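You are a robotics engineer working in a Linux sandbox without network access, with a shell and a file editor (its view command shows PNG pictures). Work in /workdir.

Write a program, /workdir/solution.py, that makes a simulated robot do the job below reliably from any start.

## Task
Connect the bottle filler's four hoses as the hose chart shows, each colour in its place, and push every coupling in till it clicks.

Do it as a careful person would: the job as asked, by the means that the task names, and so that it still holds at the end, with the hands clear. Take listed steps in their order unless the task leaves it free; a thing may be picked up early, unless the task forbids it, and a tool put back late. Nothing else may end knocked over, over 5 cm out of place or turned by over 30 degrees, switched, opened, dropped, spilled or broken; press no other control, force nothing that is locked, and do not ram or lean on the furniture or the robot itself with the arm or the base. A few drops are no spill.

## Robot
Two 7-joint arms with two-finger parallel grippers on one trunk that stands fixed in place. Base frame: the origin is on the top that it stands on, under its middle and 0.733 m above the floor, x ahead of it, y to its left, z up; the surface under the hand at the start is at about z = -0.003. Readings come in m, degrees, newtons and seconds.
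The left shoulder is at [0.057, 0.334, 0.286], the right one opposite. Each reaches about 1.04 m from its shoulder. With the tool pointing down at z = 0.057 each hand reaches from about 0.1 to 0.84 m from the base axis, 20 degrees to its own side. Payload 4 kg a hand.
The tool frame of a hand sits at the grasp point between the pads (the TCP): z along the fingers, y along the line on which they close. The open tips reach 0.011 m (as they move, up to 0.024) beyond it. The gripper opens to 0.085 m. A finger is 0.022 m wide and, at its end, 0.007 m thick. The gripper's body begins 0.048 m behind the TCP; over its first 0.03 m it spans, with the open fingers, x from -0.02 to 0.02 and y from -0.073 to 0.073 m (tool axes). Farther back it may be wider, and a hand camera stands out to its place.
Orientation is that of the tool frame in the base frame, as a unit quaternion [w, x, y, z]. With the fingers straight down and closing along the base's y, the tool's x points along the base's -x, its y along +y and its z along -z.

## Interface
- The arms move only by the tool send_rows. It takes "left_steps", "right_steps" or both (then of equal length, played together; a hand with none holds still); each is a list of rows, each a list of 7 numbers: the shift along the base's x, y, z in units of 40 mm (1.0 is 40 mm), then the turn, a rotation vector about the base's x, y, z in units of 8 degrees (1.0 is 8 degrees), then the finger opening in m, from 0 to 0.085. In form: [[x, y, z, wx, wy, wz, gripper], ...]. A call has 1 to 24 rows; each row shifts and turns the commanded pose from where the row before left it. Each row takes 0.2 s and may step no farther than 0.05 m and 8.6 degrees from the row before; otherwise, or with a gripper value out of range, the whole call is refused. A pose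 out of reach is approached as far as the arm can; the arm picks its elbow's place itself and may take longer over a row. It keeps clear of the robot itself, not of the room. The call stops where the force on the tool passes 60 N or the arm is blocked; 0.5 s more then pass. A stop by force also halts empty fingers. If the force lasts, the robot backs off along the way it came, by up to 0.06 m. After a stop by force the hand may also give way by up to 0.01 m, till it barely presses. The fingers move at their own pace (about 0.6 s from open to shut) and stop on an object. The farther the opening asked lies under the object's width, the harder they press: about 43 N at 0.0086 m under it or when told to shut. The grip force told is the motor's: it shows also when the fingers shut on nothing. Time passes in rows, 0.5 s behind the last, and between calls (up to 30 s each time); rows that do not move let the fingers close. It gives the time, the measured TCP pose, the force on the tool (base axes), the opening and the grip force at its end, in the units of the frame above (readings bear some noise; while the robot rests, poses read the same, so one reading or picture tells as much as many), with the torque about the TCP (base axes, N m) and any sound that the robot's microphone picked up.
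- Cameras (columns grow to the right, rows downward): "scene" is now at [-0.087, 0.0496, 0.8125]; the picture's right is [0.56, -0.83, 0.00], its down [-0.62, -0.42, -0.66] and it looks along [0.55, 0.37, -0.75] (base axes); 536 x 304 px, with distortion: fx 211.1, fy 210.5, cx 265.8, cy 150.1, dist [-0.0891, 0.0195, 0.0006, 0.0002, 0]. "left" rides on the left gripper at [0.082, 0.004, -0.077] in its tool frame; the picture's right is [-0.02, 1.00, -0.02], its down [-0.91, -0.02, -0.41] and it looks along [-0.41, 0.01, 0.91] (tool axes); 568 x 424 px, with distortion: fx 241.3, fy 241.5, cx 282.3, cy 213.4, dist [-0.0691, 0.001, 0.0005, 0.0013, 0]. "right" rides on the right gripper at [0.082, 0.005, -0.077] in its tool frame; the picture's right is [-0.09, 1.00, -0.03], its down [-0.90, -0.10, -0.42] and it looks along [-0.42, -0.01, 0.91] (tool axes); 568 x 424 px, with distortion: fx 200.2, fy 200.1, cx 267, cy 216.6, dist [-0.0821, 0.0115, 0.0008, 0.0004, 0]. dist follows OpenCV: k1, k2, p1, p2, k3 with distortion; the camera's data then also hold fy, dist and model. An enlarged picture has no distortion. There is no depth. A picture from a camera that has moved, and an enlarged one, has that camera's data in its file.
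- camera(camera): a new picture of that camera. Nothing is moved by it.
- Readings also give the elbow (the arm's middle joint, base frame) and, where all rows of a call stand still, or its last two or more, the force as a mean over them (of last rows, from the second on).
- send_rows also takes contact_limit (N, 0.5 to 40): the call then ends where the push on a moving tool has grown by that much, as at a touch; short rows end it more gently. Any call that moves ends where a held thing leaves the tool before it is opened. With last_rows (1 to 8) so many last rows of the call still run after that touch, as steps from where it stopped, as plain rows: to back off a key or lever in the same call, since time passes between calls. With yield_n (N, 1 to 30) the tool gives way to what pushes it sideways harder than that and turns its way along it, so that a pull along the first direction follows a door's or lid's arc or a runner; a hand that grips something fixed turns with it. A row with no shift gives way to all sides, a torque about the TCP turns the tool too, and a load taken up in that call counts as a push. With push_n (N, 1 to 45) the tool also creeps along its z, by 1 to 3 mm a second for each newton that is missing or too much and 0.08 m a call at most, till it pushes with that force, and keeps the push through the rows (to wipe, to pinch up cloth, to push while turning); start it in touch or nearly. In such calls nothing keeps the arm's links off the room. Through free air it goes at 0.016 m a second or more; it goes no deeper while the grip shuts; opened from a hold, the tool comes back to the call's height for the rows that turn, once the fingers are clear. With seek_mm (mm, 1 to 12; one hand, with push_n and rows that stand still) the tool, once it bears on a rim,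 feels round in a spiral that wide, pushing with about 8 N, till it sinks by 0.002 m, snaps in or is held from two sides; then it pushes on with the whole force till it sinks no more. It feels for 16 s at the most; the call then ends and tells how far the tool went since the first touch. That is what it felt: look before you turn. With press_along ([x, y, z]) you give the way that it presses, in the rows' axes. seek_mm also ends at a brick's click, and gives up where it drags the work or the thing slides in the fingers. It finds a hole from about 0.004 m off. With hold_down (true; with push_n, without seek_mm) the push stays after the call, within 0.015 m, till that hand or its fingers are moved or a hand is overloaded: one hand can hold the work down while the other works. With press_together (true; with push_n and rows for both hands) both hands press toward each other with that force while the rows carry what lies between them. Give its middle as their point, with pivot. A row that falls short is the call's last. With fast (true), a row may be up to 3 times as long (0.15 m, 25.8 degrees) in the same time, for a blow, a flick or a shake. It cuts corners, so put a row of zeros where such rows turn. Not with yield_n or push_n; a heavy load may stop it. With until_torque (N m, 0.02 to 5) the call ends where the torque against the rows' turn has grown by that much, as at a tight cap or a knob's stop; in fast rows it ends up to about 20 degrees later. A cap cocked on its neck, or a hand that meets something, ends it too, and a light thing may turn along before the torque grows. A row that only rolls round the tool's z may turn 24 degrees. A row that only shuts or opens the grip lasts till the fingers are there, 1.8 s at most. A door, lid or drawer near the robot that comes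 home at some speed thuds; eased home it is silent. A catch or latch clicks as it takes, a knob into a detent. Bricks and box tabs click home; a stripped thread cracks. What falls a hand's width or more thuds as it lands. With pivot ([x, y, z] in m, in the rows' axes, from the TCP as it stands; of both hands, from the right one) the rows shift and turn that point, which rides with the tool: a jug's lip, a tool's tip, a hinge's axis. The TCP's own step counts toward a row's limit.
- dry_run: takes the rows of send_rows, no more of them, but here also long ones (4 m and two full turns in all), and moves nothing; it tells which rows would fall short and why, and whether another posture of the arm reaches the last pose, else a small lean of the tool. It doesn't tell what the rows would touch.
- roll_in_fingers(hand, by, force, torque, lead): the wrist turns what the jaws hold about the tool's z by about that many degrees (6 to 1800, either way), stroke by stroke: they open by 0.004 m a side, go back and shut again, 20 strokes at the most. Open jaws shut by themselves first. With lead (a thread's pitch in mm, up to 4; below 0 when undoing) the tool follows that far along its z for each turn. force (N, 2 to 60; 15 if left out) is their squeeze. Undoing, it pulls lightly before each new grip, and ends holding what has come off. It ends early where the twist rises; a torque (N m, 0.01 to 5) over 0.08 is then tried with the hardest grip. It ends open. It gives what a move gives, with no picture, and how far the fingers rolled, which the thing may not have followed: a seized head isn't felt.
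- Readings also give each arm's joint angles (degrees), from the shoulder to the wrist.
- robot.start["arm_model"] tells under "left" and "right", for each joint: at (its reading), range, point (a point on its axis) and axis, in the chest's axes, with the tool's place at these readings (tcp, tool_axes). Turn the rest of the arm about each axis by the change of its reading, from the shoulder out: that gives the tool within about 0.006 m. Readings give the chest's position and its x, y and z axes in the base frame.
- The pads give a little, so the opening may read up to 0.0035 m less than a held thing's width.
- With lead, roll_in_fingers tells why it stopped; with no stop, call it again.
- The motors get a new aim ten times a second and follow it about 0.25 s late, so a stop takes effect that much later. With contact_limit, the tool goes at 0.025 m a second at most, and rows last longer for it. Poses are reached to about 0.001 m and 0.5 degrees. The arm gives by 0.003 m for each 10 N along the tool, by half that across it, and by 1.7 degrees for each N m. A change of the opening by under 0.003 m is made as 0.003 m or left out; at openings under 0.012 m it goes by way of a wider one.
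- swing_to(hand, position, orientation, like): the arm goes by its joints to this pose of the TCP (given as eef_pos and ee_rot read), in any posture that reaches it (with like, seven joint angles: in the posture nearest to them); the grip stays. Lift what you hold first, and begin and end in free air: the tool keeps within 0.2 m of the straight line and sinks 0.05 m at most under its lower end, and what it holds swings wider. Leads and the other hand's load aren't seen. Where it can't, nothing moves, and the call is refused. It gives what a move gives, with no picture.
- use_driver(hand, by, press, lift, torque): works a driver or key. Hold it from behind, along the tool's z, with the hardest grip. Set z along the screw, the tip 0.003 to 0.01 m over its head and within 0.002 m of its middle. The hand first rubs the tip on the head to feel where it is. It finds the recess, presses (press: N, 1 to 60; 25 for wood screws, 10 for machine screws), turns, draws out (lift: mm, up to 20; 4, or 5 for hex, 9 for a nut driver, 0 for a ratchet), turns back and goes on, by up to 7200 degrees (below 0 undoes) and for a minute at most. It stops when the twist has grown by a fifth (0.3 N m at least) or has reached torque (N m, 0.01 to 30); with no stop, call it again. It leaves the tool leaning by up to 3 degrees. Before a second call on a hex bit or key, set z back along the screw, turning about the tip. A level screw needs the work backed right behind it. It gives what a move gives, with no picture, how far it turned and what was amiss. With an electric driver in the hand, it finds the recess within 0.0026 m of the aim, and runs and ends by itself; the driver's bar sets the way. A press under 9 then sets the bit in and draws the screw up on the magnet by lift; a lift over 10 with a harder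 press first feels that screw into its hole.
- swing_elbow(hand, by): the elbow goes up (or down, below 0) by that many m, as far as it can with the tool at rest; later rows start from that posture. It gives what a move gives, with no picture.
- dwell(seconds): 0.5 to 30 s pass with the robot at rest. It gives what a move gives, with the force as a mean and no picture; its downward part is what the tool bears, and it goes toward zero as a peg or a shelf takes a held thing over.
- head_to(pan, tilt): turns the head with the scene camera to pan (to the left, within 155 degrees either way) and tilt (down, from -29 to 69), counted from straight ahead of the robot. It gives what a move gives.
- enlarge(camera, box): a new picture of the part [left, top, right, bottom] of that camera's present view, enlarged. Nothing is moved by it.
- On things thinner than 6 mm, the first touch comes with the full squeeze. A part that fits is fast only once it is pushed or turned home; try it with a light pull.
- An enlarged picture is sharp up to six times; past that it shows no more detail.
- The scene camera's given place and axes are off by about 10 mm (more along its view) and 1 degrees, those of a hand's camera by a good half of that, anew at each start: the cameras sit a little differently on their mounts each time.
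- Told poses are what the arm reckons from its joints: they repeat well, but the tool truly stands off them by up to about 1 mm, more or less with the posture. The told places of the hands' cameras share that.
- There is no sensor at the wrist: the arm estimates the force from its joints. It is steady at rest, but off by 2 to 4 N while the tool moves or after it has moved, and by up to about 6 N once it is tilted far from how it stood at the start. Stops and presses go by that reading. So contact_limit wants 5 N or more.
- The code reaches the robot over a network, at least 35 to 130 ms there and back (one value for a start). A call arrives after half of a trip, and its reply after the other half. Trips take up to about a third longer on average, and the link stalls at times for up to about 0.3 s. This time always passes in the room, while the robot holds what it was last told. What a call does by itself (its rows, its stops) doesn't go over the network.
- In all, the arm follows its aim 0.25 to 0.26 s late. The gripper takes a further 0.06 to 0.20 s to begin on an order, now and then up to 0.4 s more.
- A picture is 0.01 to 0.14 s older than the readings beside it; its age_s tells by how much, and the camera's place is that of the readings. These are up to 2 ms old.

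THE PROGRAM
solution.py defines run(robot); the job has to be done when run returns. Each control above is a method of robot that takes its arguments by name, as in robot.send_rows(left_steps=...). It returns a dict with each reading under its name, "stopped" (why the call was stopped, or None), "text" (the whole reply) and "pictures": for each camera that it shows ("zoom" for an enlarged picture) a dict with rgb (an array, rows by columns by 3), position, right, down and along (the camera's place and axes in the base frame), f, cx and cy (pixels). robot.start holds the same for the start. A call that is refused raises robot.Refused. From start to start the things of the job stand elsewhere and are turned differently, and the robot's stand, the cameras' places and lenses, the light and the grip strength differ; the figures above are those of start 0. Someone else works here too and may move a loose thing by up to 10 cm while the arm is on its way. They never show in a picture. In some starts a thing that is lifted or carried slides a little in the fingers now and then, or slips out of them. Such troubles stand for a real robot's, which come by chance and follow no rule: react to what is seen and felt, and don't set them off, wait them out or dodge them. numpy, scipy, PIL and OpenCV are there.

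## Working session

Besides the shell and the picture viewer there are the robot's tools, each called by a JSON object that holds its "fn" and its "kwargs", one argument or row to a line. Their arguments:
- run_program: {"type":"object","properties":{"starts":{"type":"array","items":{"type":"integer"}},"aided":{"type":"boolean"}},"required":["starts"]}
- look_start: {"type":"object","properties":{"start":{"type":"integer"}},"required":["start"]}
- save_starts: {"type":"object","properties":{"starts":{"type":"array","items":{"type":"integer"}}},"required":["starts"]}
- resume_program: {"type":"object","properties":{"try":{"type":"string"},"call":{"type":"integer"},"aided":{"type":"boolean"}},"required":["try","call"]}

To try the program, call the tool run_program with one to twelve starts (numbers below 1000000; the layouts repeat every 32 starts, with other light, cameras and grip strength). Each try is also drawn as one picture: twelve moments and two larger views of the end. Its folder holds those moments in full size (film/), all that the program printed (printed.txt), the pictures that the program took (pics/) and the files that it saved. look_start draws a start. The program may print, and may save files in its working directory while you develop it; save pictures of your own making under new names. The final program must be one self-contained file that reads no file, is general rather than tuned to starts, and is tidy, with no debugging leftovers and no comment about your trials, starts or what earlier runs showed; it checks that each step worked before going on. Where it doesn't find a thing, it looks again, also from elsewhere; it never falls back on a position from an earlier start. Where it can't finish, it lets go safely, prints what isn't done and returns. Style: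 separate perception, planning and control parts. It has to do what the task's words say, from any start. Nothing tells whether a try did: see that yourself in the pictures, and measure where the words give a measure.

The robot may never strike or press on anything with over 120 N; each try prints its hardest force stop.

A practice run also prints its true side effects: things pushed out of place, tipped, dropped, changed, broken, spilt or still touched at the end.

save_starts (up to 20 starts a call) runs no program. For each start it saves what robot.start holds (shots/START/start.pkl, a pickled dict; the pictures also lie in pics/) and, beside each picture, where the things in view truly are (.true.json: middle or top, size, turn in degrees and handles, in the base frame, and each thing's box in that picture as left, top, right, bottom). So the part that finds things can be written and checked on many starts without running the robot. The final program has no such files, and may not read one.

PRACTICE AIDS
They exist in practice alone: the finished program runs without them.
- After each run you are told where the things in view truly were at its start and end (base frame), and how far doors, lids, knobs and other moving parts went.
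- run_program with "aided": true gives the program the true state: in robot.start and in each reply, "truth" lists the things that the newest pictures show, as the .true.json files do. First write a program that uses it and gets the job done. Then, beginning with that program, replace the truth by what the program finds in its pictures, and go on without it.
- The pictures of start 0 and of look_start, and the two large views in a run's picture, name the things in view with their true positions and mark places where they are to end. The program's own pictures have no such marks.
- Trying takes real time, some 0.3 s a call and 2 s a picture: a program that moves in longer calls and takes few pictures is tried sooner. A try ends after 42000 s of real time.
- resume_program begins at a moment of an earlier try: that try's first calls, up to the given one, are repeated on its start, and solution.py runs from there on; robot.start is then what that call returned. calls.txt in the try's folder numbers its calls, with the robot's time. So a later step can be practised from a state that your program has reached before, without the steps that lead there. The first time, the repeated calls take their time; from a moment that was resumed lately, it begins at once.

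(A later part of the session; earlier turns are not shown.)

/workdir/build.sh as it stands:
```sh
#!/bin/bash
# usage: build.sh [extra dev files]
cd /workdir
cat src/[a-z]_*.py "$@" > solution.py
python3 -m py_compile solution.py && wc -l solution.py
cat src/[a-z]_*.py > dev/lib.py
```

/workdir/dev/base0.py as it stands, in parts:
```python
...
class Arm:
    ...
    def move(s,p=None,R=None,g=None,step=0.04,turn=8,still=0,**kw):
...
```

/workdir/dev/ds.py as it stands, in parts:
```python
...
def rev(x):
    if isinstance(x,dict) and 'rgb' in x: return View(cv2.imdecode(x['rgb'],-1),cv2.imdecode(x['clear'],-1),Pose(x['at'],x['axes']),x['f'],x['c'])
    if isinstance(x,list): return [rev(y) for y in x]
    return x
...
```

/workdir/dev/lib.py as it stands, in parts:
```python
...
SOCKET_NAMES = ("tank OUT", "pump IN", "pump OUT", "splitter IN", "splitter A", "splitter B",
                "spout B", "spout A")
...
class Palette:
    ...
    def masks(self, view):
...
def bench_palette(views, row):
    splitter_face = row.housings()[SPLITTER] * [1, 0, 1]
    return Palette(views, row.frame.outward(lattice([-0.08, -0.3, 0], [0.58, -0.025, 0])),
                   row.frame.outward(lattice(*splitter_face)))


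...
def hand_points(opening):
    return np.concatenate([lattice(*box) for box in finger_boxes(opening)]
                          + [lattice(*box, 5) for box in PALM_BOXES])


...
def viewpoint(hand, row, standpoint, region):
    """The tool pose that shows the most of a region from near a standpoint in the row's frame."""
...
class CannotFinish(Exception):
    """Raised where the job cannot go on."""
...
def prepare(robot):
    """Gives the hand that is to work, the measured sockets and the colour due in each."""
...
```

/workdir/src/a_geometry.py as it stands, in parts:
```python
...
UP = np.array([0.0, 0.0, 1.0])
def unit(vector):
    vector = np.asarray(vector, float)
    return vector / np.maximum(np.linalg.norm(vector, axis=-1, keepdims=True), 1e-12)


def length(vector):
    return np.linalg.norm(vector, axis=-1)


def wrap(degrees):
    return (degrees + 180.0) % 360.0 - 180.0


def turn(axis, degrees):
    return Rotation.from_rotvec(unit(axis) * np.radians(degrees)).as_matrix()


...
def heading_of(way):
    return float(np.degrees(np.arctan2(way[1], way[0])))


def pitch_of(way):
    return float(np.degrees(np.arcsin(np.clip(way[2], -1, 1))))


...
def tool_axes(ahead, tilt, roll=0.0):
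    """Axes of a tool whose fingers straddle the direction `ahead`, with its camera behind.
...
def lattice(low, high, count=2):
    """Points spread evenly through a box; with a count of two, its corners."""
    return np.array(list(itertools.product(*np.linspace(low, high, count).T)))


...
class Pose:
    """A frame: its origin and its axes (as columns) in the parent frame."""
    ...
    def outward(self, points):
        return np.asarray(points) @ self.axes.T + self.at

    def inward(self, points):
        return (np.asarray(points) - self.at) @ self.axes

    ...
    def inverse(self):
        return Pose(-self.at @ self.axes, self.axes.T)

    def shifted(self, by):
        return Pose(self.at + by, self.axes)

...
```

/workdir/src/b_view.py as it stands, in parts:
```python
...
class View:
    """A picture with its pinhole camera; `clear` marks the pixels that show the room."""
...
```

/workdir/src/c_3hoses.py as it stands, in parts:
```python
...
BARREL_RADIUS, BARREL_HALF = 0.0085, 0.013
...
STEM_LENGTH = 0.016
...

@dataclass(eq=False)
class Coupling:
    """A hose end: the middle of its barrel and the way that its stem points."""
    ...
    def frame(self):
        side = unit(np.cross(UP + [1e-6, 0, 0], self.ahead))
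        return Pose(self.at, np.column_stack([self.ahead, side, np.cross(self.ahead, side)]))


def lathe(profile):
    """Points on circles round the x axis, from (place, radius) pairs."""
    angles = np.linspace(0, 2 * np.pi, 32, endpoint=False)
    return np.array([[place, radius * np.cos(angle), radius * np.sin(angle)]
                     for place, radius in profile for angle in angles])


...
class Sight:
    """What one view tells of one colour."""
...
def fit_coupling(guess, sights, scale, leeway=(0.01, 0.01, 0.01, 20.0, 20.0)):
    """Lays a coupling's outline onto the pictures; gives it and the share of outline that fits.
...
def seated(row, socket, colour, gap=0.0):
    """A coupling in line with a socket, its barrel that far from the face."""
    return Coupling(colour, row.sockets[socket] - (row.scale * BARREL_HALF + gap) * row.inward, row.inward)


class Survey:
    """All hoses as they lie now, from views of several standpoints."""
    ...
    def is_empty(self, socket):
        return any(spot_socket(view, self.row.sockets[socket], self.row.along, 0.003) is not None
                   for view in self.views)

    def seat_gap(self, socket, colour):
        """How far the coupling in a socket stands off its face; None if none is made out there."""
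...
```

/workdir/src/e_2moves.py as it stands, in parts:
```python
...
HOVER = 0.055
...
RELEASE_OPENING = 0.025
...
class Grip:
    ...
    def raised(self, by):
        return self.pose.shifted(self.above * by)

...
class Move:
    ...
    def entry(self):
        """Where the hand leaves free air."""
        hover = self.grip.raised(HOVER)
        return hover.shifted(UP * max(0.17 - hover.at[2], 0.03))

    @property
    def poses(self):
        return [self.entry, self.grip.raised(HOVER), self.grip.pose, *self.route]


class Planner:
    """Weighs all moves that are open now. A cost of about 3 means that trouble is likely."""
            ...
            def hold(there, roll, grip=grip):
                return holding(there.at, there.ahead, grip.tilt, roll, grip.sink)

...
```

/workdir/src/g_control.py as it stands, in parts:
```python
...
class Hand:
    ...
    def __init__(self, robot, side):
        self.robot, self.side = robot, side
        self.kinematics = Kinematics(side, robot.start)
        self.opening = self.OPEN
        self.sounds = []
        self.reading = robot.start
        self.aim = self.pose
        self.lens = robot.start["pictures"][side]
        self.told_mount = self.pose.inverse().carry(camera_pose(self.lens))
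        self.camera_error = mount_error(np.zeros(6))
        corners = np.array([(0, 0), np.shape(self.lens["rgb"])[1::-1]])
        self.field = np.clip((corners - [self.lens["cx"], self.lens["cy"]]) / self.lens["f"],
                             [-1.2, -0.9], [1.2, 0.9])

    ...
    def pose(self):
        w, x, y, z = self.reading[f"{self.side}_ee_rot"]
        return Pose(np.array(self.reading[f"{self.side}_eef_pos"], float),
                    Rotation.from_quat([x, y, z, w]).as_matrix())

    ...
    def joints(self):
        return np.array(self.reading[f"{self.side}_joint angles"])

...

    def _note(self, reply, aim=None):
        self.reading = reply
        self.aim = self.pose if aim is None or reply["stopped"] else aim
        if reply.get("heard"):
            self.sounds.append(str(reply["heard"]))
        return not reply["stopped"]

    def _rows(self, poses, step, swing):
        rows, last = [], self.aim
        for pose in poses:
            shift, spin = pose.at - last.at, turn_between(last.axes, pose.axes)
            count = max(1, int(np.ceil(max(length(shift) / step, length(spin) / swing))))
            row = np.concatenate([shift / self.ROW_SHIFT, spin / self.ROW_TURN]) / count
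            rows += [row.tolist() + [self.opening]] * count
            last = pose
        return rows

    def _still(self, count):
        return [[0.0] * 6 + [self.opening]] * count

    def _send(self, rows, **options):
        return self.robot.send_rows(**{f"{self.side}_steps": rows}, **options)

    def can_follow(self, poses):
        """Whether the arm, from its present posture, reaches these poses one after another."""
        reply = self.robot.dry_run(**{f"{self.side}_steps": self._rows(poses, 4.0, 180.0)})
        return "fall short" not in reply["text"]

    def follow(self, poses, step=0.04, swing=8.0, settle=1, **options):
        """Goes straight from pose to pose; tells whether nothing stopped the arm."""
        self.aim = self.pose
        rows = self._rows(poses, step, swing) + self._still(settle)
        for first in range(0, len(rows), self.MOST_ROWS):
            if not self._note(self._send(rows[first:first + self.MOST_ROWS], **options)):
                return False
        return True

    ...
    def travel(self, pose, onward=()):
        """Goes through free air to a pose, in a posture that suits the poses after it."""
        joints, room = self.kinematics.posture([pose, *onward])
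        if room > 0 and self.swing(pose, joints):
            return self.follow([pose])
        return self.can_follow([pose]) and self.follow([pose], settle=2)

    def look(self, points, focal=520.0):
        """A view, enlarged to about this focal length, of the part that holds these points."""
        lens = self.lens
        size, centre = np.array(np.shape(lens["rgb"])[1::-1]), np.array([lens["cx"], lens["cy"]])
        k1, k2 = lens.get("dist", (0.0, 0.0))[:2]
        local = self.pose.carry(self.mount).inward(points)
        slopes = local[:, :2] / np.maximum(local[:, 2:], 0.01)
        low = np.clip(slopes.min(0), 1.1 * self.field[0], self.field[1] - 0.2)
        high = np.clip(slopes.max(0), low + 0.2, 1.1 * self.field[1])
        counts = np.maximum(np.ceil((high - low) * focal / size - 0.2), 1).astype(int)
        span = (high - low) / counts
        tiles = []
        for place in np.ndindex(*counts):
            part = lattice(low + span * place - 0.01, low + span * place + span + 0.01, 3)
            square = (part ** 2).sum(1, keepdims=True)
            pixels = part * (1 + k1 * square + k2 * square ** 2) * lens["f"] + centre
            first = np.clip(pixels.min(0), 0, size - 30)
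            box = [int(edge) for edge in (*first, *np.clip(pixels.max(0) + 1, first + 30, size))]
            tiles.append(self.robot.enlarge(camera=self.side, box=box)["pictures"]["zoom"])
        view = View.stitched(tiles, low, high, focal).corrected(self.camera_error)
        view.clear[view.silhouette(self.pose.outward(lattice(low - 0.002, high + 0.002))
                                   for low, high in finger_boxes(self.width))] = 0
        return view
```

View /workdir/tmp/v.png

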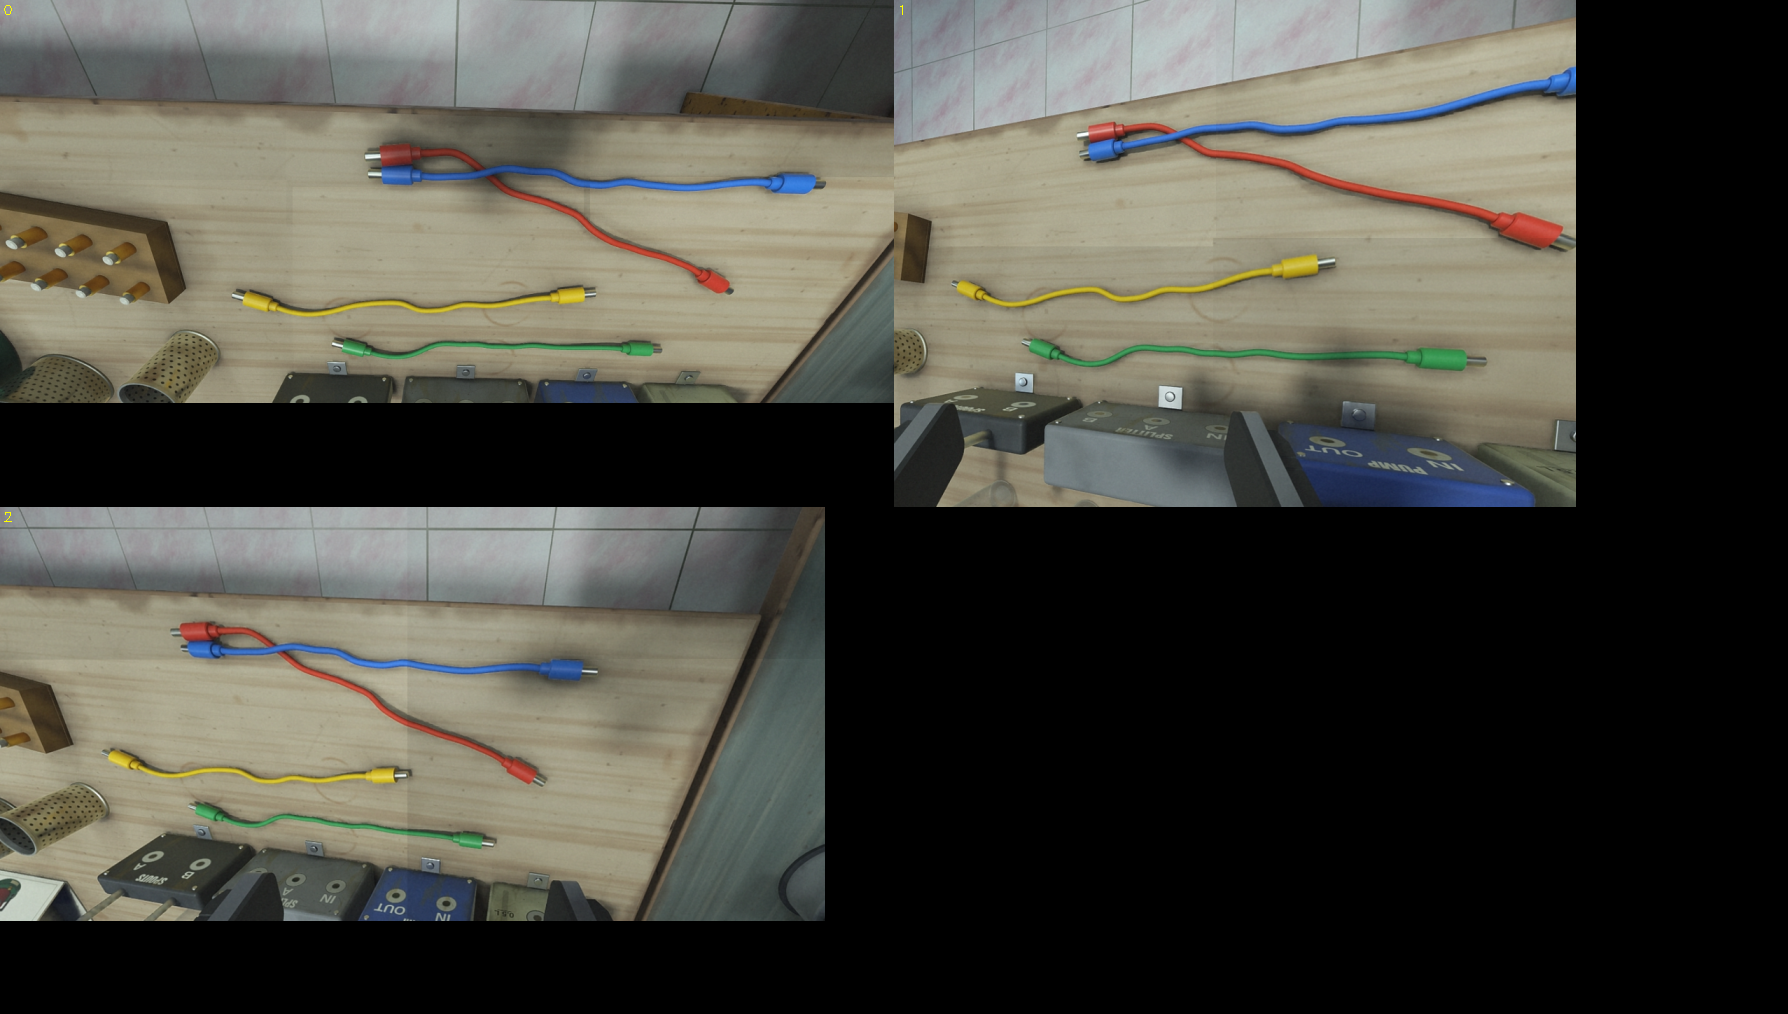

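```bash
cd /workdir && cut -c1-260 runs/012_start32/log.txt | head -70; sed -n '/^def run/,$p' runs/012_start32/solution.py | head -90
```

```text
grip 43.5
pre 0.1608 0.17 [ -1. -10.  -0.] [0.37, 0.15, 0.07] [-0.1 -2.7] 19.5 0.0168  
open 0.1608 0.17 [-0. -3. -2.] [0.43, 0.14, 0.04] [-0.1 -0.5] 19.5 0.024  
turned 0.1532 0.17 [ 0. -2. -0.] [0.05, 0.33, 0.31] [ 0.2 -0.5] 48.3 0.024  
[41.0, 48.1, -12.1, 128.9, -143.9, 39.9, 6.8]
shut 0.1531 0.17 [ 0. -3. -0.] [0.12, 0.31, 0.28] [ 0.2 -0.5] 48.3 0.0163  
0 0.1532 0.17 [ 1. -9. -6.] [0.08, 0.3, 0.24] [-0.2 -3.2] 48.1 0.0163  
1 0.1532 0.17 [  1. -11.  -6.] [0.07, 0.31, 0.26] [-0.2 -3.5] 48.1 0.0163  
2 0.1532 0.17 [  1. -11.  -6.] [0.09, 0.33, 0.27] [-0.2 -3.4] 48.1 0.0163  
3 0.1532 0.17 [  1. -11.  -6.] [0.08, 0.31, 0.26] [-0.2 -3.5] 48.1 0.0163  
4 0.1534 0.17 [  2. -11.  -3.] [-0.05, 0.28, 0.24] [-0.4 -3. ] 48.2 0.0163  
5 0.1534 0.17 [  0. -11.  -4.] [-0.07, 0.21, 0.19] [-0.2 -3.3] 48.1 0.0163  
6 0.1536 0.17 [  0. -13.  -3.] [-0.12, 0.17, 0.15] [-0.2 -3.6] 48.2 0.0163  
7 0.1536 0.17 [  0. -13.  -4.] [-0.14, 0.18, 0.15] [-0.2 -3.8] 48.1 0.0163  
8 0.154 0.17 [  0. -15.  -4.] [-0.14, 0.18, 0.15] [-0.3 -4. ] 48.1 0.0163  
9 0.1545 0.171 [  1. -15.  -4.] [-0.15, 0.16, 0.17] [-0.4 -4.2] 48.4 0.0163  
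10 0.1545 0.171 [  1. -16.  -5.] [-0.17, 0.15, 0.15] [-0.5 -4.4] 48.3 0.0163  
11 0.1545 0.171 [  1. -16.  -5.] [-0.17, 0.15, 0.15] [-0.5 -4.5] 48.3 0.0163  
12 0.1544 0.171 [  0. -18.  -4.] [-0.13, 0.16, 0.19] [-0.2 -4.7] 48.2 0.0163  
13 0.1544 0.171 [  0. -18.  -4.] [-0.14, 0.16, 0.21] [-0.2 -4.7] 48.2 0.0163  
14 0.1548 0.172 [ -0. -20.  -4.] [0.01, 0.0, 0.12] [-0.2 -5. ] 48.7 0.0163  
15 0.1549 0.172 [ -0. -20.  -6.] [-0.03, -0.08, -0.02] [-0.4 -5.6] 48.5 0.0163  
16 0.1549 0.172 [ -0. -21.  -5.] [0.02, -0.08, -0.03] [-0.4 -5.3] 48.7 0.0163  
17 0.1552 0.172 [  0. -22.  -4.] [0.06, -0.09, -0.04] [-0.5 -5.4] 48.7 0.0163  
18 0.1553 0.172 [  0. -22.  -4.] [0.07, -0.09, -0.05] [-0.5 -5.4] 48.7 0.0163  
19 0.1576 0.174 [  1. -20.  -4.] [-0.22, -0.11, -0.03] [-0.7 -5.2] 48.7 0.0163  
relax 0.158 0.175 [ 2.  1. -4.] [-0.19, 0.09, 0.04] [-0.3 -0.8] 48.2 0.0163 snap 
grip 43.6
pre 0.1622 0.17 [ -2. -10.   3.] [0.12, 0.02, 0.14] [ 0.5 -2.7] 19.8 0.0168  
open 0.1623 0.171 [-0. -3.  1.] [0.27, -0.09, 0.01] [ 0.2 -0.3] 19.8 0.024  
turned 0.154 0.171 [-0. -2. -2.] [0.31, 0.32, 0.25] [-0.1 -0.6] 48.2 0.024  
[-0.7, 72.5, -57.0, 90.3, -147.9, -13.7, 44.2]
shut 0.154 0.171 [-0. -2. -2.] [0.33, 0.34, 0.28] [-0.1 -0.8] 48.2 0.0163  
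16 0.155 0.172 [ -3. -13.   1.] [0.39, 0.25, 0.35] [ 0.2 -2.4] 47.9 0.0163  
20 0.1552 0.173 [ -3. -19.   1.] [0.36, 0.27, 0.36] [ 0.4 -3.4] 47.7 0.0163  
24 0.1559 0.173 [ -3. -23.   1.] [0.38, 0.22, 0.43] [ 0.6 -4. ] 47.5 0.0163  
28 0.1559 0.173 [ -3. -27.   1.] [0.34, 0.21, 0.42] [ 0.8 -4.6] 47.4 0.0163  
32 0.1596 0.177 [ -3. -29.   1.] [0.21, 0.06, 0.33] [ 1.  -4.9] 47.7 0.0163 snap 
def run(robot):
    sys.stdout=open('log.txt','w',buffering=1)
    def show(r,tag=''):
        F=r.get('right_mean force',r['right_force']); tau=jac(robot,r['right_joint angles']).T@np.r_[F,r['right_moment']]
        c=min([t['centre'] for t in r['truth'] if 'coupling' in t['name']],key=lambda c:np.linalg.norm(np.array(c)-r['right_eef_pos']))
        print(tag,r['right_eef_pos'][1],c[1],np.round(F,0),r['right_moment'],tau[4:6].round(1),round(float(np.degrees(np.arcsin(q2R(r['right_ee_rot'])[1,2]))),1),r['right_width'],r.get('heard',''),(r['stopped'] or '')[28:80])
    A=Arm(robot,'right'); L=Arm(robot,'left')
    L.move([0.32,0.34,0.52])
    def swing(p,R,sw):
        A.last=robot.swing_to(hand='right',position=list(map(float,p)),orientation=R2q(R),like=ik('right',p,R,sw,True)); A.sync()
    for c,h,k,roll,sw,mode in [([0.329,-0.034,0.006],178,0,0,20,0),([0.357,0.035,0.006],172,3,0,30,1)]:
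        d=np.array([np.cos(np.radians(h)),np.sin(np.radians(h)),0]); p=c-0.009*d+[0,0,0.0185]; R=toolR(h,20)
        swing(p+[0,0,0.15],R,50); A.move(p+[0,0,0.015],R,g=0.026); A.move(p,R,contact_limit=6); A.move(g=0,still=2); A.move(p+[0,0,0.04],R)
        R=toolR(90,20,roll); up=Rot.from_rotvec([0,np.radians(roll),0]).apply([0,0,1])
        p=np.array([SX[k],0.1865-0.025-0.009,0.052])+0.019*up
        A.move(p+[0,-0.015,0.0],R); A.move(p+[0,-0.005,0],R,still=3)
        T=robot.camera(camera='right')['truth']; C=[np.array(t['centre']) for t in T if 'coupling' in t['name']]; print('grip',A.last['right_grasp_force'])
        c=min(C,key=lambda c:np.linalg.norm(c-p)); p=A.p+[SX[k]-c[0],0.1615-c[1],0.0515-c[2]]
        A.move(p+[0,0.005,0],R,step=0.003,still=2)
        r=robot.send_rows(right_steps=[[0,0,0,0,0,0,0.0]]*5,push_n=14,press_along=[0,1,0]); show(r,'pre'); A.last=r; A.sync()
        r=A.move(g=0.024,still=2); show(r,'open')
        c=np.array(min([t['centre'] for t in r['truth'] if 'coupling' in t['name']],key=lambda c:np.linalg.norm(np.array(c)-r['right_eef_pos'])))
        R=toolR(90,48); p=c+[0,-0.017,0.001]
        A.move(p,R,still=1); r=A.move(p,R,still=2); show(r,'turned'); F0=np.array(r['right_mean force']); print(r['right_joint angles'])
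        r=robot.send_rows(right_steps=[[0,0,0,0,0,0,0.0]]*4); show(r,'shut'); robot.camera(camera='right')
        J=jac(robot,r['right_joint angles']); Cm=J@np.diag(1/np.array([970,970,970,970,313,313,313.]))@J.T; tot=np.zeros(6)
        if mode==0:
          for i in range(20):
            F=np.array(r['right_mean force'])-F0
            f=np.array([0.5*F[0],12 if i<1 else 3,0.5*F[2]]); st=Cm@np.r_[f,0,0,0]; tot+=st
            r=robot.send_rows(right_steps=[[*map(float,st[:3]/0.04),*map(float,np.degrees(st[3:])/8),0.0]]+[[0,0,0,0,0,0,0.0]]*2); show(r,i)
            if r.get('heard') or r['stopped'] or F[1]<-50: break
          if not r['stopped']: r=robot.send_rows(right_steps=[[*map(float,-tot[:3]/0.1),*map(float,-np.degrees(tot[3:])/20),0.0]]*2+[[0,0,0,0,0,0,0.0]]*2); show(r,'relax')
        else:
          for n in [16,20,24,28,32,38,45]:
            r=robot.send_rows(right_steps=[[0,0,0,0,0,0,0.0]]*5,push_n=n,press_along=[0,1,0],yield_n=3); show(r,n)
            if r.get('heard'): break
        A.last=r; A.sync()
        A.move(g=0.032,still=1); r=A.move(A.p+[0,-0.02,0.08])
```

```bash
cd /workdir && df -h . | tail -1 && du -sh runs && python3 - <<'E'
import re
p='src/g_control.py'; s=open(p).read()
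s=s.replace('''        self.aim = self.pose
        self.lens''','''        self.lens''')
s=s.replace('''    def _note(self, reply, aim=None):
        self.reading = reply
        self.aim = self.pose if aim is None or reply["stopped"] else aim
        if reply.get("heard"):
            self.sounds.append(str(reply["heard"]))
        return not reply["stopped"]
''','''    def _note(self, reply):
        self.reading = reply
        self.clicks += any(sound in str(reply.get("heard")) for sound in ("snap", "click"))
        return not reply["stopped"]
''')
s=s.replace("        self.sounds = []\n","        self.clicks = 0\n")
s=s.replace("rows, last = [], self.aim","rows, last = [], self.pose")
s=s.replace('''        self.aim = self.pose
        rows = self._rows(poses, step, swing)''','''        rows = self._rows(poses, step, swing)''')
s=s.replace('''    def look(self, points''','''    def touch(self, pose):
        """Goes gently toward a pose until it meets something; tells how far short it ended."""
        self.follow([pose], step=0.004, contact_limit=8)
        return length(self.pose.at - pose.at)

    def set_fingers(self, opening):
        self.opening = opening
        return self._note(self._send(self._still(2)))

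    def push(self, way, force):
        """Presses with a force along a way, giving way to whatever pushes sideways."""
        return self._note(self._send(self._still(5), push_n=force, press_along=way.tolist(), yield_n=3))

    def seek(self, way, force):
        """Feels for a hole along a way and presses into it."""
        return self._note(self._send(self._still(3), push_n=force, press_along=way.tolist(), seek_mm=7))

    def look(self, points''')
open(p,'w').write(s)

p='src/e_2moves.py'; s=open(p).read()
s=s.replace('''@dataclass
class Grip:''','''def bringing(held, goal, roll):
    """The tool pose that brings a held coupling, given in the tool's frame, to a goal."""
    axes = tool_axes(goal.ahead, np.degrees(np.arctan2(held.ahead[2], -held.ahead[0])), roll)
    return Pose(goal.at - axes @ held.at, axes)


def over(pose):
    """The place in free air above a pose."""
    return pose.shifted(UP * max(0.17 - pose.at[2], 0.03))


@dataclass
class Grip:''')
s=s.replace('''        """Where the hand leaves free air."""
        hover = self.grip.raised(HOVER)
        return hover.shifted(UP * max(0.17 - hover.at[2], 0.03))
''','''        return over(self.grip.raised(HOVER))
''')
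open(p,'w').write(s)

p='src/c_3hoses.py'; s=open(p).read()
s=s.replace('''

def lathe(profile):''','''
    def placed(self, pose):
        """This coupling, given in the frame of a pose, in that pose's parent frame."""
        return Coupling(self.colour, pose.outward(self.at), pose.axes @ self.ahead)


def lathe(profile):''')
open(p,'w').write(s)
E
cat > src/h_2job.py <<'E'
# ======================================================================================
# The job: connecting the hoses
# ======================================================================================

# Sets of camera standpoints in the row's frame; the next set is taken where one shows too little.
SURVEY_STANDPOINTS = (((0.38, -0.33, 0.36), (0.22, -0.10, 0.35), (0.06, -0.31, 0.36)),
                      ((0.42, -0.15, 0.32), (0.25, -0.43, 0.32), (0.04, -0.14, 0.33)))
MOST_MOVES = 40
ENTERING_FORCE = 14
FIRST_FORCES, PRESSING_FORCES = (20, 26), (22, 28, 34, 40, 45)


class Fitter:
    """Carries out single moves and checks each of their steps."""

    def __init__(self, hand, row, palette):
        self.hand, self.row, self.palette = hand, row, palette

    def close_look(self, coupling, leeway):
        """Where a coupling is, from one near view; None if it isn't made out."""
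        view = self.hand.look(coupling.frame.outward(lattice([-0.035, -0.022, -0.018], [0.035, 0.022, 0.018])), 700)
        sight = Sight(view, self.palette.masks(view), coupling.colour, self.row)
        found, match = fit_coupling(coupling, [sight], self.row.scale, leeway)
        return found if match > 0.6 else None

    def holds_barrel(self):
        return -0.003 < self.hand.width - 2 * BARREL_RADIUS * self.row.scale < 0.002

    def gap(self, held, socket):
        return (seated(self.row, socket, held.colour).at - self.hand.pose.outward(held.at)) @ self.row.inward

    def approach(self, move):
        hand = self.hand
        hand.opening = move.grip.opening
        return (hand.travel(move.entry, move.poses[1:]) and hand.can_follow(move.poses[1:])
                and hand.follow([move.grip.raised(HOVER)], step=0.03))

    def descend(self, grip):
        return self.hand.follow([grip.raised(0.02)], step=0.015) and self.hand.touch(grip.pose) < 0.003

    def rise(self, above=UP):
        """Goes up into free air, well off the filler."""
        hand = self.hand
        clear = hand.pose.shifted(above * 0.045)
        high = over(clear)
        hand.follow([clear], step=0.015, settle=0)
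        back = high.shifted(0.04 * UP - self.row.inward * max(self.row.frame.inward(high.at)[1] + 0.12, 0))
        hand.follow([high, back] if hand.can_follow([high, back]) else [high], settle=0)

    def let_go(self, above=UP):
        self.hand.set_fingers(max(RELEASE_OPENING, self.hand.opening))
        self.rise(above)

    def pick_up(self, move):
        """Takes the move's coupling; gives it in the tool's frame, or None with the hand withdrawn."""
        hand, expected = self.hand, move.coupling
        found = self.approach(move) and self.close_look(expected, (0.005, 0.005, 0.0003, 1.0, 10.0))
        if found and length(found.at - expected.at) < 0.007:
            grip = replace(move.grip, pose=found.frame.carry(expected.frame.inverse()).carry(move.grip.pose))
            if self.descend(grip):
                held = found.placed(hand.pose.inverse())
                if hand.set_fingers(0.0) and self.holds_barrel():
                    return Coupling(held.colour, held.at * [1, 0, 1], unit(held.ahead * [1, 0, 1]))
        self.let_go(move.grip.above)
        return None

    def carry(self, route):
        return self.hand.follow(route, step=0.016, swing=6.0) and self.holds_barrel()

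    def lay_down(self):
        hand = self.hand
        lowest = hand.pose.outward(hand_points(0.017))[:, 2].min()
        hand.touch(hand.pose.shifted(UP * (self.row.frame.at[2] + 0.002 - lowest)))
        self.let_go()

    def enter(self, held, move):
        """Brings the held coupling's stem into its socket; gives its place in the hand, or None."""
        hand, row = self.hand, self.row
        seen = self.close_look(held.placed(hand.pose), (0.002, 0.0005, 0.003, 8.0, 2.0))
        held = seen.placed(hand.pose.inverse()) if seen else held
        stem = STEM_LENGTH * row.scale
        for gap in (0.012, 0.003):
            hand.follow([bringing(held, seated(row, move.socket, held.colour, stem + gap), move.roll)], step=0.008)
        hand.push(row.inward, ENTERING_FORCE)
        if self.gap(held, move.socket) > stem - 0.003:
            hand.seek(row.inward, ENTERING_FORCE)
        return held if self.holds_barrel() and self.gap(held, move.socket) < stem - 0.003 else None

    def push_home(self, forces, clicks_before):
        for force in forces:
            if self.hand.clicks == clicks_before and not self.hand.push(self.row.inward, force):
                break

    def plug(self, move):
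        held = self.pick_up(move)
        if held is None:
            return False
        if not self.carry(move.route):
            self.let_go()
            return False
        clicks = self.hand.clicks
        if self.enter(held, move) is None:
            self.carry(move.route[::-1])
            self.lay_down()
            return False
        self.push_home(FIRST_FORCES, clicks)
        self.let_go(unit(turn(self.row.inward, move.roll) @ UP - 0.3 * self.row.inward))
        return True

    def press(self, move):
        hand, clicks = self.hand, self.hand.clicks
        if self.approach(move) and self.descend(move.grip) and hand.set_fingers(0.0) and self.holds_barrel():
            self.push_home(PRESSING_FORCES, clicks)
        self.let_go(move.grip.above)
        return hand.clicks > clicks

    def shift(self, move):
        if self.pick_up(move) is None:
            return False
        carried = self.carry(move.route)
        self.lay_down()
        return carried

    def rake(self, move):
        done = self.approach(move) and self.descend(move.grip) and self.hand.follow(move.route, step=0.01)
        self.rise()
        return done


class Job:
    """Looks at the bench and makes the best move, until every coupling has clicked."""

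    def __init__(self, hand, row, chart):
        self.hand, self.row, self.chart = hand, row, chart
        self.palette = None
        self.filled, self.clicked, self.setbacks = set(), set(), []

    def survey(self, standpoints):
        hand, row = self.hand, self.row
        region = row.frame.outward([*lattice([-0.12, -0.36, 0.01], [0.63, 0.0, 0.03], 5),
                                    *lattice([-0.02, -0.04, 0.04], [0.52, 0.0, 0.075], 3)])
        views = [hand.look(region) for standpoint in standpoints
                 if hand.travel(viewpoint(hand, row, standpoint, region))]
        if len(views) < 2:
            return None
        self.palette = self.palette or bench_palette(views, row)
        return Survey(views, self.palette, row)

    def review(self, survey):
        """Takes back what the pictures show not to hold."""
        for socket in sorted(self.filled):
            gap = survey.seat_gap(socket, self.chart[socket])
            if gap is None and survey.is_empty(socket):
                self.filled.discard(socket)
            if socket not in self.filled or (gap or 0) > 0.004:
                self.clicked.discard(socket)

    def perform(self, move):
        clicks = self.hand.clicks
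        if not getattr(Fitter(self.hand, self.row, self.palette), move.kind)(move):
            self.setbacks.append(move)
        elif move.socket >= 0:
            self.filled.add(move.socket)
            if self.hand.clicks > clicks:
                self.clicked.add(move.socket)

    def connect(self):
        vain_looks = 0
        for _ in range(MOST_MOVES):
            survey = self.survey(SURVEY_STANDPOINTS[vain_looks % len(SURVEY_STANDPOINTS)])
            moves = []
            if survey:
                self.review(survey)
                if len(self.clicked) == len(self.chart):
                    return
                moves = Planner(self.hand.kinematics, self.row, self.chart, survey, self.filled, self.clicked,
                                self.setbacks).moves()
            vain_looks = 0 if moves else vain_looks + 1
            if vain_looks > len(SURVEY_STANDPOINTS):
                raise CannotFinish("no loose coupling can be taken")
            if moves:
                self.perform(moves[0])
        raise CannotFinish("too many moves have failed")

    def unfinished(self):
        return [f"{self.chart[socket]} hose in {name}" for socket, name in enumerate(SOCKET_NAMES)
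                if socket not in self.clicked]


def run(robot):
    job = None
    try:
        job = Job(*prepare(robot))
        job.connect()
        print("All four hoses are connected, and every coupling has clicked.")
    except (CannotFinish, robot.Refused) as reason:
        print(f"Stopped: {reason}. Not done: {', '.join(job.unfinished()) if job else 'all hoses'}.")
E
cat > dev/hooks.py <<'E'


import pickle, sys, time, traceback
np.set_printoptions(precision=4,suppress=True,linewidth=200)
D={'surveys':[],'close':[],'states':[]}; G={}
def plain(x):
    if isinstance(x,View): return dict(rgb=cv2.imencode('.jpg',x.rgb[...,::-1],[cv2.IMWRITE_JPEG_QUALITY,95,cv2.IMWRITE_JPEG_SAMPLING_FACTOR,cv2.IMWRITE_JPEG_SAMPLING_FACTOR_444])[1],jpg=1,clear=cv2.imencode('.png',x.clear)[1],at=x.camera.at,axes=x.camera.axes,f=x.focal,c=x.centre)
    if isinstance(x,Coupling): return dict(colour=x.colour,at=x.at,ahead=x.ahead)
    if isinstance(x,Pose): return dict(pose=1,at=x.at,axes=x.axes)
    if isinstance(x,list): return [plain(y) for y in x]
    if isinstance(x,dict): return {k:plain(v) for k,v in x.items()}
    return x
def dump(name,d): pickle.dump(plain(d),open(name,'wb'))
def after(owner,name,before=False):
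    def deco(f):
        old=getattr(owner,name) if owner else globals()[name]
        def new(*a,**k):
            if before: f(*a,**k); return old(*a,**k)
            r=old(*a,**k); f(r,*a,**k); return r
        if owner: setattr(owner,name,new)
        else: globals()[name]=new
    return deco
def mm(x): return np.round(np.array(x)*1000,1)
def uvz(p): return np.rint(G['row'].frame.inward(p)*1000).astype(int)
def mv(m):
    p=G['row'].frame.inward(m.coupling.at)*100
    return f"{m.kind} {m.coupling.colour}({p[0]:.0f},{p[1]:.0f},{p[2]:.0f})>{m.socket} c{m.cost:.1f} g{m.grip.cost:.1f} t{m.grip.tilt} r{m.grip.roll}/{m.roll}"
def true_near(p):
    T=[np.array(t['centre']) for t in G.get('truth',[]) if 'coupling' in t['name']]
    return min(T,key=lambda c:length(c-p)) if T else None
@after(Hand,'_note')
def _(r,h,reply):
    if 'truth' in reply: G['truth']=reply['truth']
    if reply['stopped']: print('   STOP',reply['stopped'][:150],uvz(h.pose.at) if 'row' in G else h.pose.at,h.force)
    if reply.get('heard'): print('   heard',reply['heard'],reply['time'])
@after(Hand,'travel')
def _(r,h,pose,*a,**k):
    if not r or length(h.pose.at-pose.at)>0.004: print('   TRAVEL',r,pose.at,h.pose.at,h.joints,h.reading['stopped'])
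@after(Hand,'swing')
def _(r,h,pose,j):
    if not r or np.abs(h.joints-j).max()>30: print('   SWING',r,j.round(),h.joints.round())
@after(Hand,'can_follow')
def _(r,h,poses):
    if not r and 'row' in G: print('   CANNOT',h.joints.round(),h.robot.dry_run(**{f"{h.side}_steps": h._rows(poses, 4.0, 180.0)})['text'][:400].replace('\n',' '))
@after(Hand,'look')
def _(v,h,*a,**k): G['view']=v
@after(Hand,'touch')
def _(r,h,p):
    if r>0.001: print('   touch short',mm(r))
@after(Hand,'set_fingers')
def _(r,h,o):
    if o==0: print('   shut',mm(h.width),'of',mm(2*BARREL_RADIUS*G['row'].scale),h.force.round())
def pushed(tag):
    def f(r,h,way,force):
        t=true_near(h.pose.at); row=G['row']; s=row.sockets[G['move'].socket]
        print('  ',tag,force,'tcp',mm((h.pose.at-s)@row.frame.axes),'F',(h.force@row.frame.axes).round(),'true',None if t is None else mm((t-s)@row.frame.axes),'w',mm(h.width))
    return f
after(Hand,'push')(pushed('push')); after(Hand,'seek')(pushed('seek'))
@after(None,'fit_coupling')
def _(r,*a,**k): G['fit']=r
@after(Fitter,'close_look')
def _(r,F,c,leeway):
    f,m=G['fit']; t=None
    if 'truth' in F.hand.robot.start:
        G['truth']=F.hand.robot.dwell(seconds=0.5)['truth']; t=true_near(f.at)
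    D['close'].append(plain(dict(view=G['view'],guess=c,found=f,match=m,true=t,tool=F.hand.pose,leeway=leeway,width=F.hand.width,step=len(D['surveys'])-1)))
    print('   close',len(D['close'])-1,'m%.2f'%m,'d',mm(c.frame.inward(f.at)),'dp %.0f dh %.0f'%(pitch_of(f.ahead)-pitch_of(c.ahead),wrap(heading_of(f.ahead)-heading_of(c.ahead))),'' if t is None else ('true-found',mm(f.frame.inward(t)-[0.002,0,0])))
@after(Job,'survey')
def _(S,J,*a):
    if S:
        D['surveys'].append(plain(S.views)); D['states'].append(dict(filled=set(J.filled),clicked=set(J.clicked),time=J.hand.reading['time']))
        print(f"S{len(D['surveys'])-1} t{J.hand.reading['time']:.0f}",' '.join(f"{c.colour[0]}{tuple(int(x) for x in np.rint(uvz(c.at)/10))}h{heading_of(c.ahead@J.row.frame.axes):.0f}p{pitch_of(c.ahead):.0f}".replace(' ','') for c in S.couplings if all(length(c.at-seated(J.row,s,'').at)>0.02 for s in J.filled)),
              '| gaps',' '.join(f"{s}:{'-' if (g:=S.seat_gap(s,J.chart[s])) is None else mm(g)}{'E'*S.is_empty(s)}{'' if s in J.clicked else '?'}" for s in sorted(J.filled)))
@after(Planner,'moves')
def _(M,P): print('  plan',' | '.join(mv(m) for m in M[:4]))
@after(Job,'perform',True)
def _(J,m): G['move']=m; G['n']=len(J.setbacks)
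@after(Job,'perform')
def _(r,J,m):
    print('  =>','FAIL' if len(J.setbacks)>G['n'] else 'ok',sorted(J.filled),sorted(J.clicked))
    G.setdefault('hist',[]).append(m.kind[:2]+m.coupling.colour[0]+(str(m.socket) if m.socket>=0 else '')+'!'*(len(J.setbacks)>G['n']))
@after(None,'prepare')
def _(r,robot):
    h,row,chart=r; G['row']=row; G['hand']=h
    D.update(side=h.side,sockets=row.sockets,chart=chart); print(h.side,''.join(c[0] for c in chart),'scale %.3f'%row.scale,row.frame.at,'yaw %.1f'%heading_of(row.along))
MOST_MOVES=20
real_run=run
def run(robot):
    out=sys.stdout; sys.stdout=open('log.txt','w',buffering=1)
    try: real_run(robot)
    except Exception: print(traceback.format_exc())
    print('HIST',' '.join(G.get('hist',[])))
    dump('data.pkl',D)
E
python3 - <<'E'
p='/workdir/dev/ds.py'; s=open(p).read()
s=s.replace("""    if isinstance(x,dict) and 'rgb' in x: return View(cv2.imdecode(x['rgb'],-1),""","""    if isinstance(x,dict) and 'ahead' in x: return Coupling(**x)
    if isinstance(x,dict) and 'pose' in x: return Pose(x['at'],x['axes'])
    if isinstance(x,dict) and 'view' in x: return {k:rev(v) for k,v in x.items()}
    if isinstance(x,dict) and 'rgb' in x: return View(np.ascontiguousarray(cv2.imdecode(x['rgb'],-1)[...,::(-1 if 'jpg' in x else 1)]),""")
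open(p,'w').write(s)
E
./build.sh dev/hooks.py
```

```text
/dev/vda        252G  2.0G   80G   3% /
528M	runs
1669 solution.py
```

{"fn": "run_program", "kwargs": {
  "starts": [0,171],
  "aided": true
}}

```text
start 0: the program ran to its end; ended at 552 s after 511 calls; force stops 0; side effects: none; picture: runs/016_start0/film.png
truly, at the start (base frame, m): red hose middle [0.508, -0.047, 0.002]; red hose coupling middle [0.329, -0.034, 0.006], turned 90.0 degrees; red hose coupling middle [0.688, -0.066, 0.006], turned -96.0 degrees; blue hose middle [0.538, 0.018, 0.002]; blue hose coupling middle [0.357, 0.035, 0.006], turned 82.0 degrees; blue hose coupling middle [0.718, 0.025, 0.006], turned -86.0 degrees; yellow hose middle [0.698, 0.161, 0.003]; yellow hose coupling middle [0.517, 0.151, 0.005], turned -89.0 degrees; green hose middle [0.412, 0.109, 0.002]; green hose coupling middle [0.232, 0.089, 0.006], turned -84.0 degrees; green hose coupling middle [0.593, 0.119, 0.006], turned 92.0 degrees; hose chart middle [0.514, 0.464, 0.261], turned 0.0 degrees
truly, at the end (base frame, m): red hose middle [0.329, 0.079, 0.045]; red hose coupling middle [0.271, 0.176, 0.052], turned -16.0 degrees; red hose coupling middle [0.374, 0.177, 0.052], turned 4.0 degrees; blue hose middle [0.48, 0.08, 0.044]; blue hose coupling middle [0.437, 0.177, 0.052], turned 2.0 degrees; blue hose coupling middle [0.512, 0.178, 0.052], turned 6.0 degrees; yellow hose middle [0.698, 0.161, 0.003]; yellow hose coupling middle [0.517, 0.151, 0.005], turned -89.0 degrees; yellow hose coupling middle [0.878, 0.185, 0.005], turned 98.0 degrees; green hose middle [0.665, 0.082, 0.044]; green hose coupling middle [0.62, 0.179, 0.052], turned -175.0 degrees; green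 hose coupling middle [0.699, 0.179, 0.052], turned -179.0 degrees; hose chart middle [0.514, 0.464, 0.261], turned 0.0 degrees

start 171: the program ran to its end; ended at 935 s after 784 calls; force stops 0; side effects: none; picture: runs/016_start171/film.png
truly, at the start (base frame, m): red hose middle [0.548, -0.08, 0.0]; red hose coupling middle [0.376, -0.127, 0.003], turned -77.0 degrees; red hose coupling middle [0.727, -0.059, 0.003], turned 94.0 degrees; blue hose middle [0.429, 0.031, 0.0]; blue hose coupling middle [0.263, -0.038, 0.002], turned -67.0 degrees; blue hose coupling middle [0.593, 0.105, 0.002], turned 114.0 degrees; yellow hose middle [0.653, 0.016, -0.001]; yellow hose coupling middle [0.473, -0.002, 0.003], turned -95.0 degrees; yellow hose coupling middle [0.829, 0.051, 0.003], turned 149.0 degrees; green hose middle [0.507, -0.032, 0.0]; green hose coupling middle [0.344, -0.096, 0.003], turned -56.0 degrees; green hose coupling middle [0.684, -0.018, 0.003], turned 82.0 degrees; hose chart middle [0.517, 0.377, 0.25], turned 4.0 degrees; small empty bottle middle [0.685, 0.22, 0.048], turned 157.0 degrees
truly, at the end (base frame, m): red hose middle [0.364, 0.004, 0.04]; red hose coupling middle [0.287, 0.09, 0.047], turned -19.0 degrees; red hose coupling middle [0.391, 0.102, 0.047], turned 7.0 degrees; blue hose middle [0.505, 0.018, 0.04]; blue hose coupling middle [0.45, 0.108, 0.047], turned -173.0 degrees; blue hose coupling middle [0.528, 0.117, 0.047], turned -177.0 degrees; yellow hose middle [0.693, 0.052, 0.032]; yellow hose coupling middle [0.58, 0.123, 0.046], turned 11.0 degrees; yellow hose coupling middle [0.783, 0.146, 0.047], turned -163.0 degrees; green hose middle [0.678, 0.037, 0.038]; green hose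 coupling middle [0.561, 0.097, 0.006], turned -79.0 degrees; green hose coupling middle [0.714, 0.138, 0.047], turned -173.0 degrees; small empty bottle middle [0.685, 0.22, 0.048], turned 157.0 degrees; hose chart middle [0.517, 0.377, 0.25], turned 4.0 degrees; small empty bottle middle [0.82, 0.259, 0.048], turned -137.0 degrees; narrow flame sleeve middle [0.97, 0.077, 0.04], turned -115.0 degrees
```

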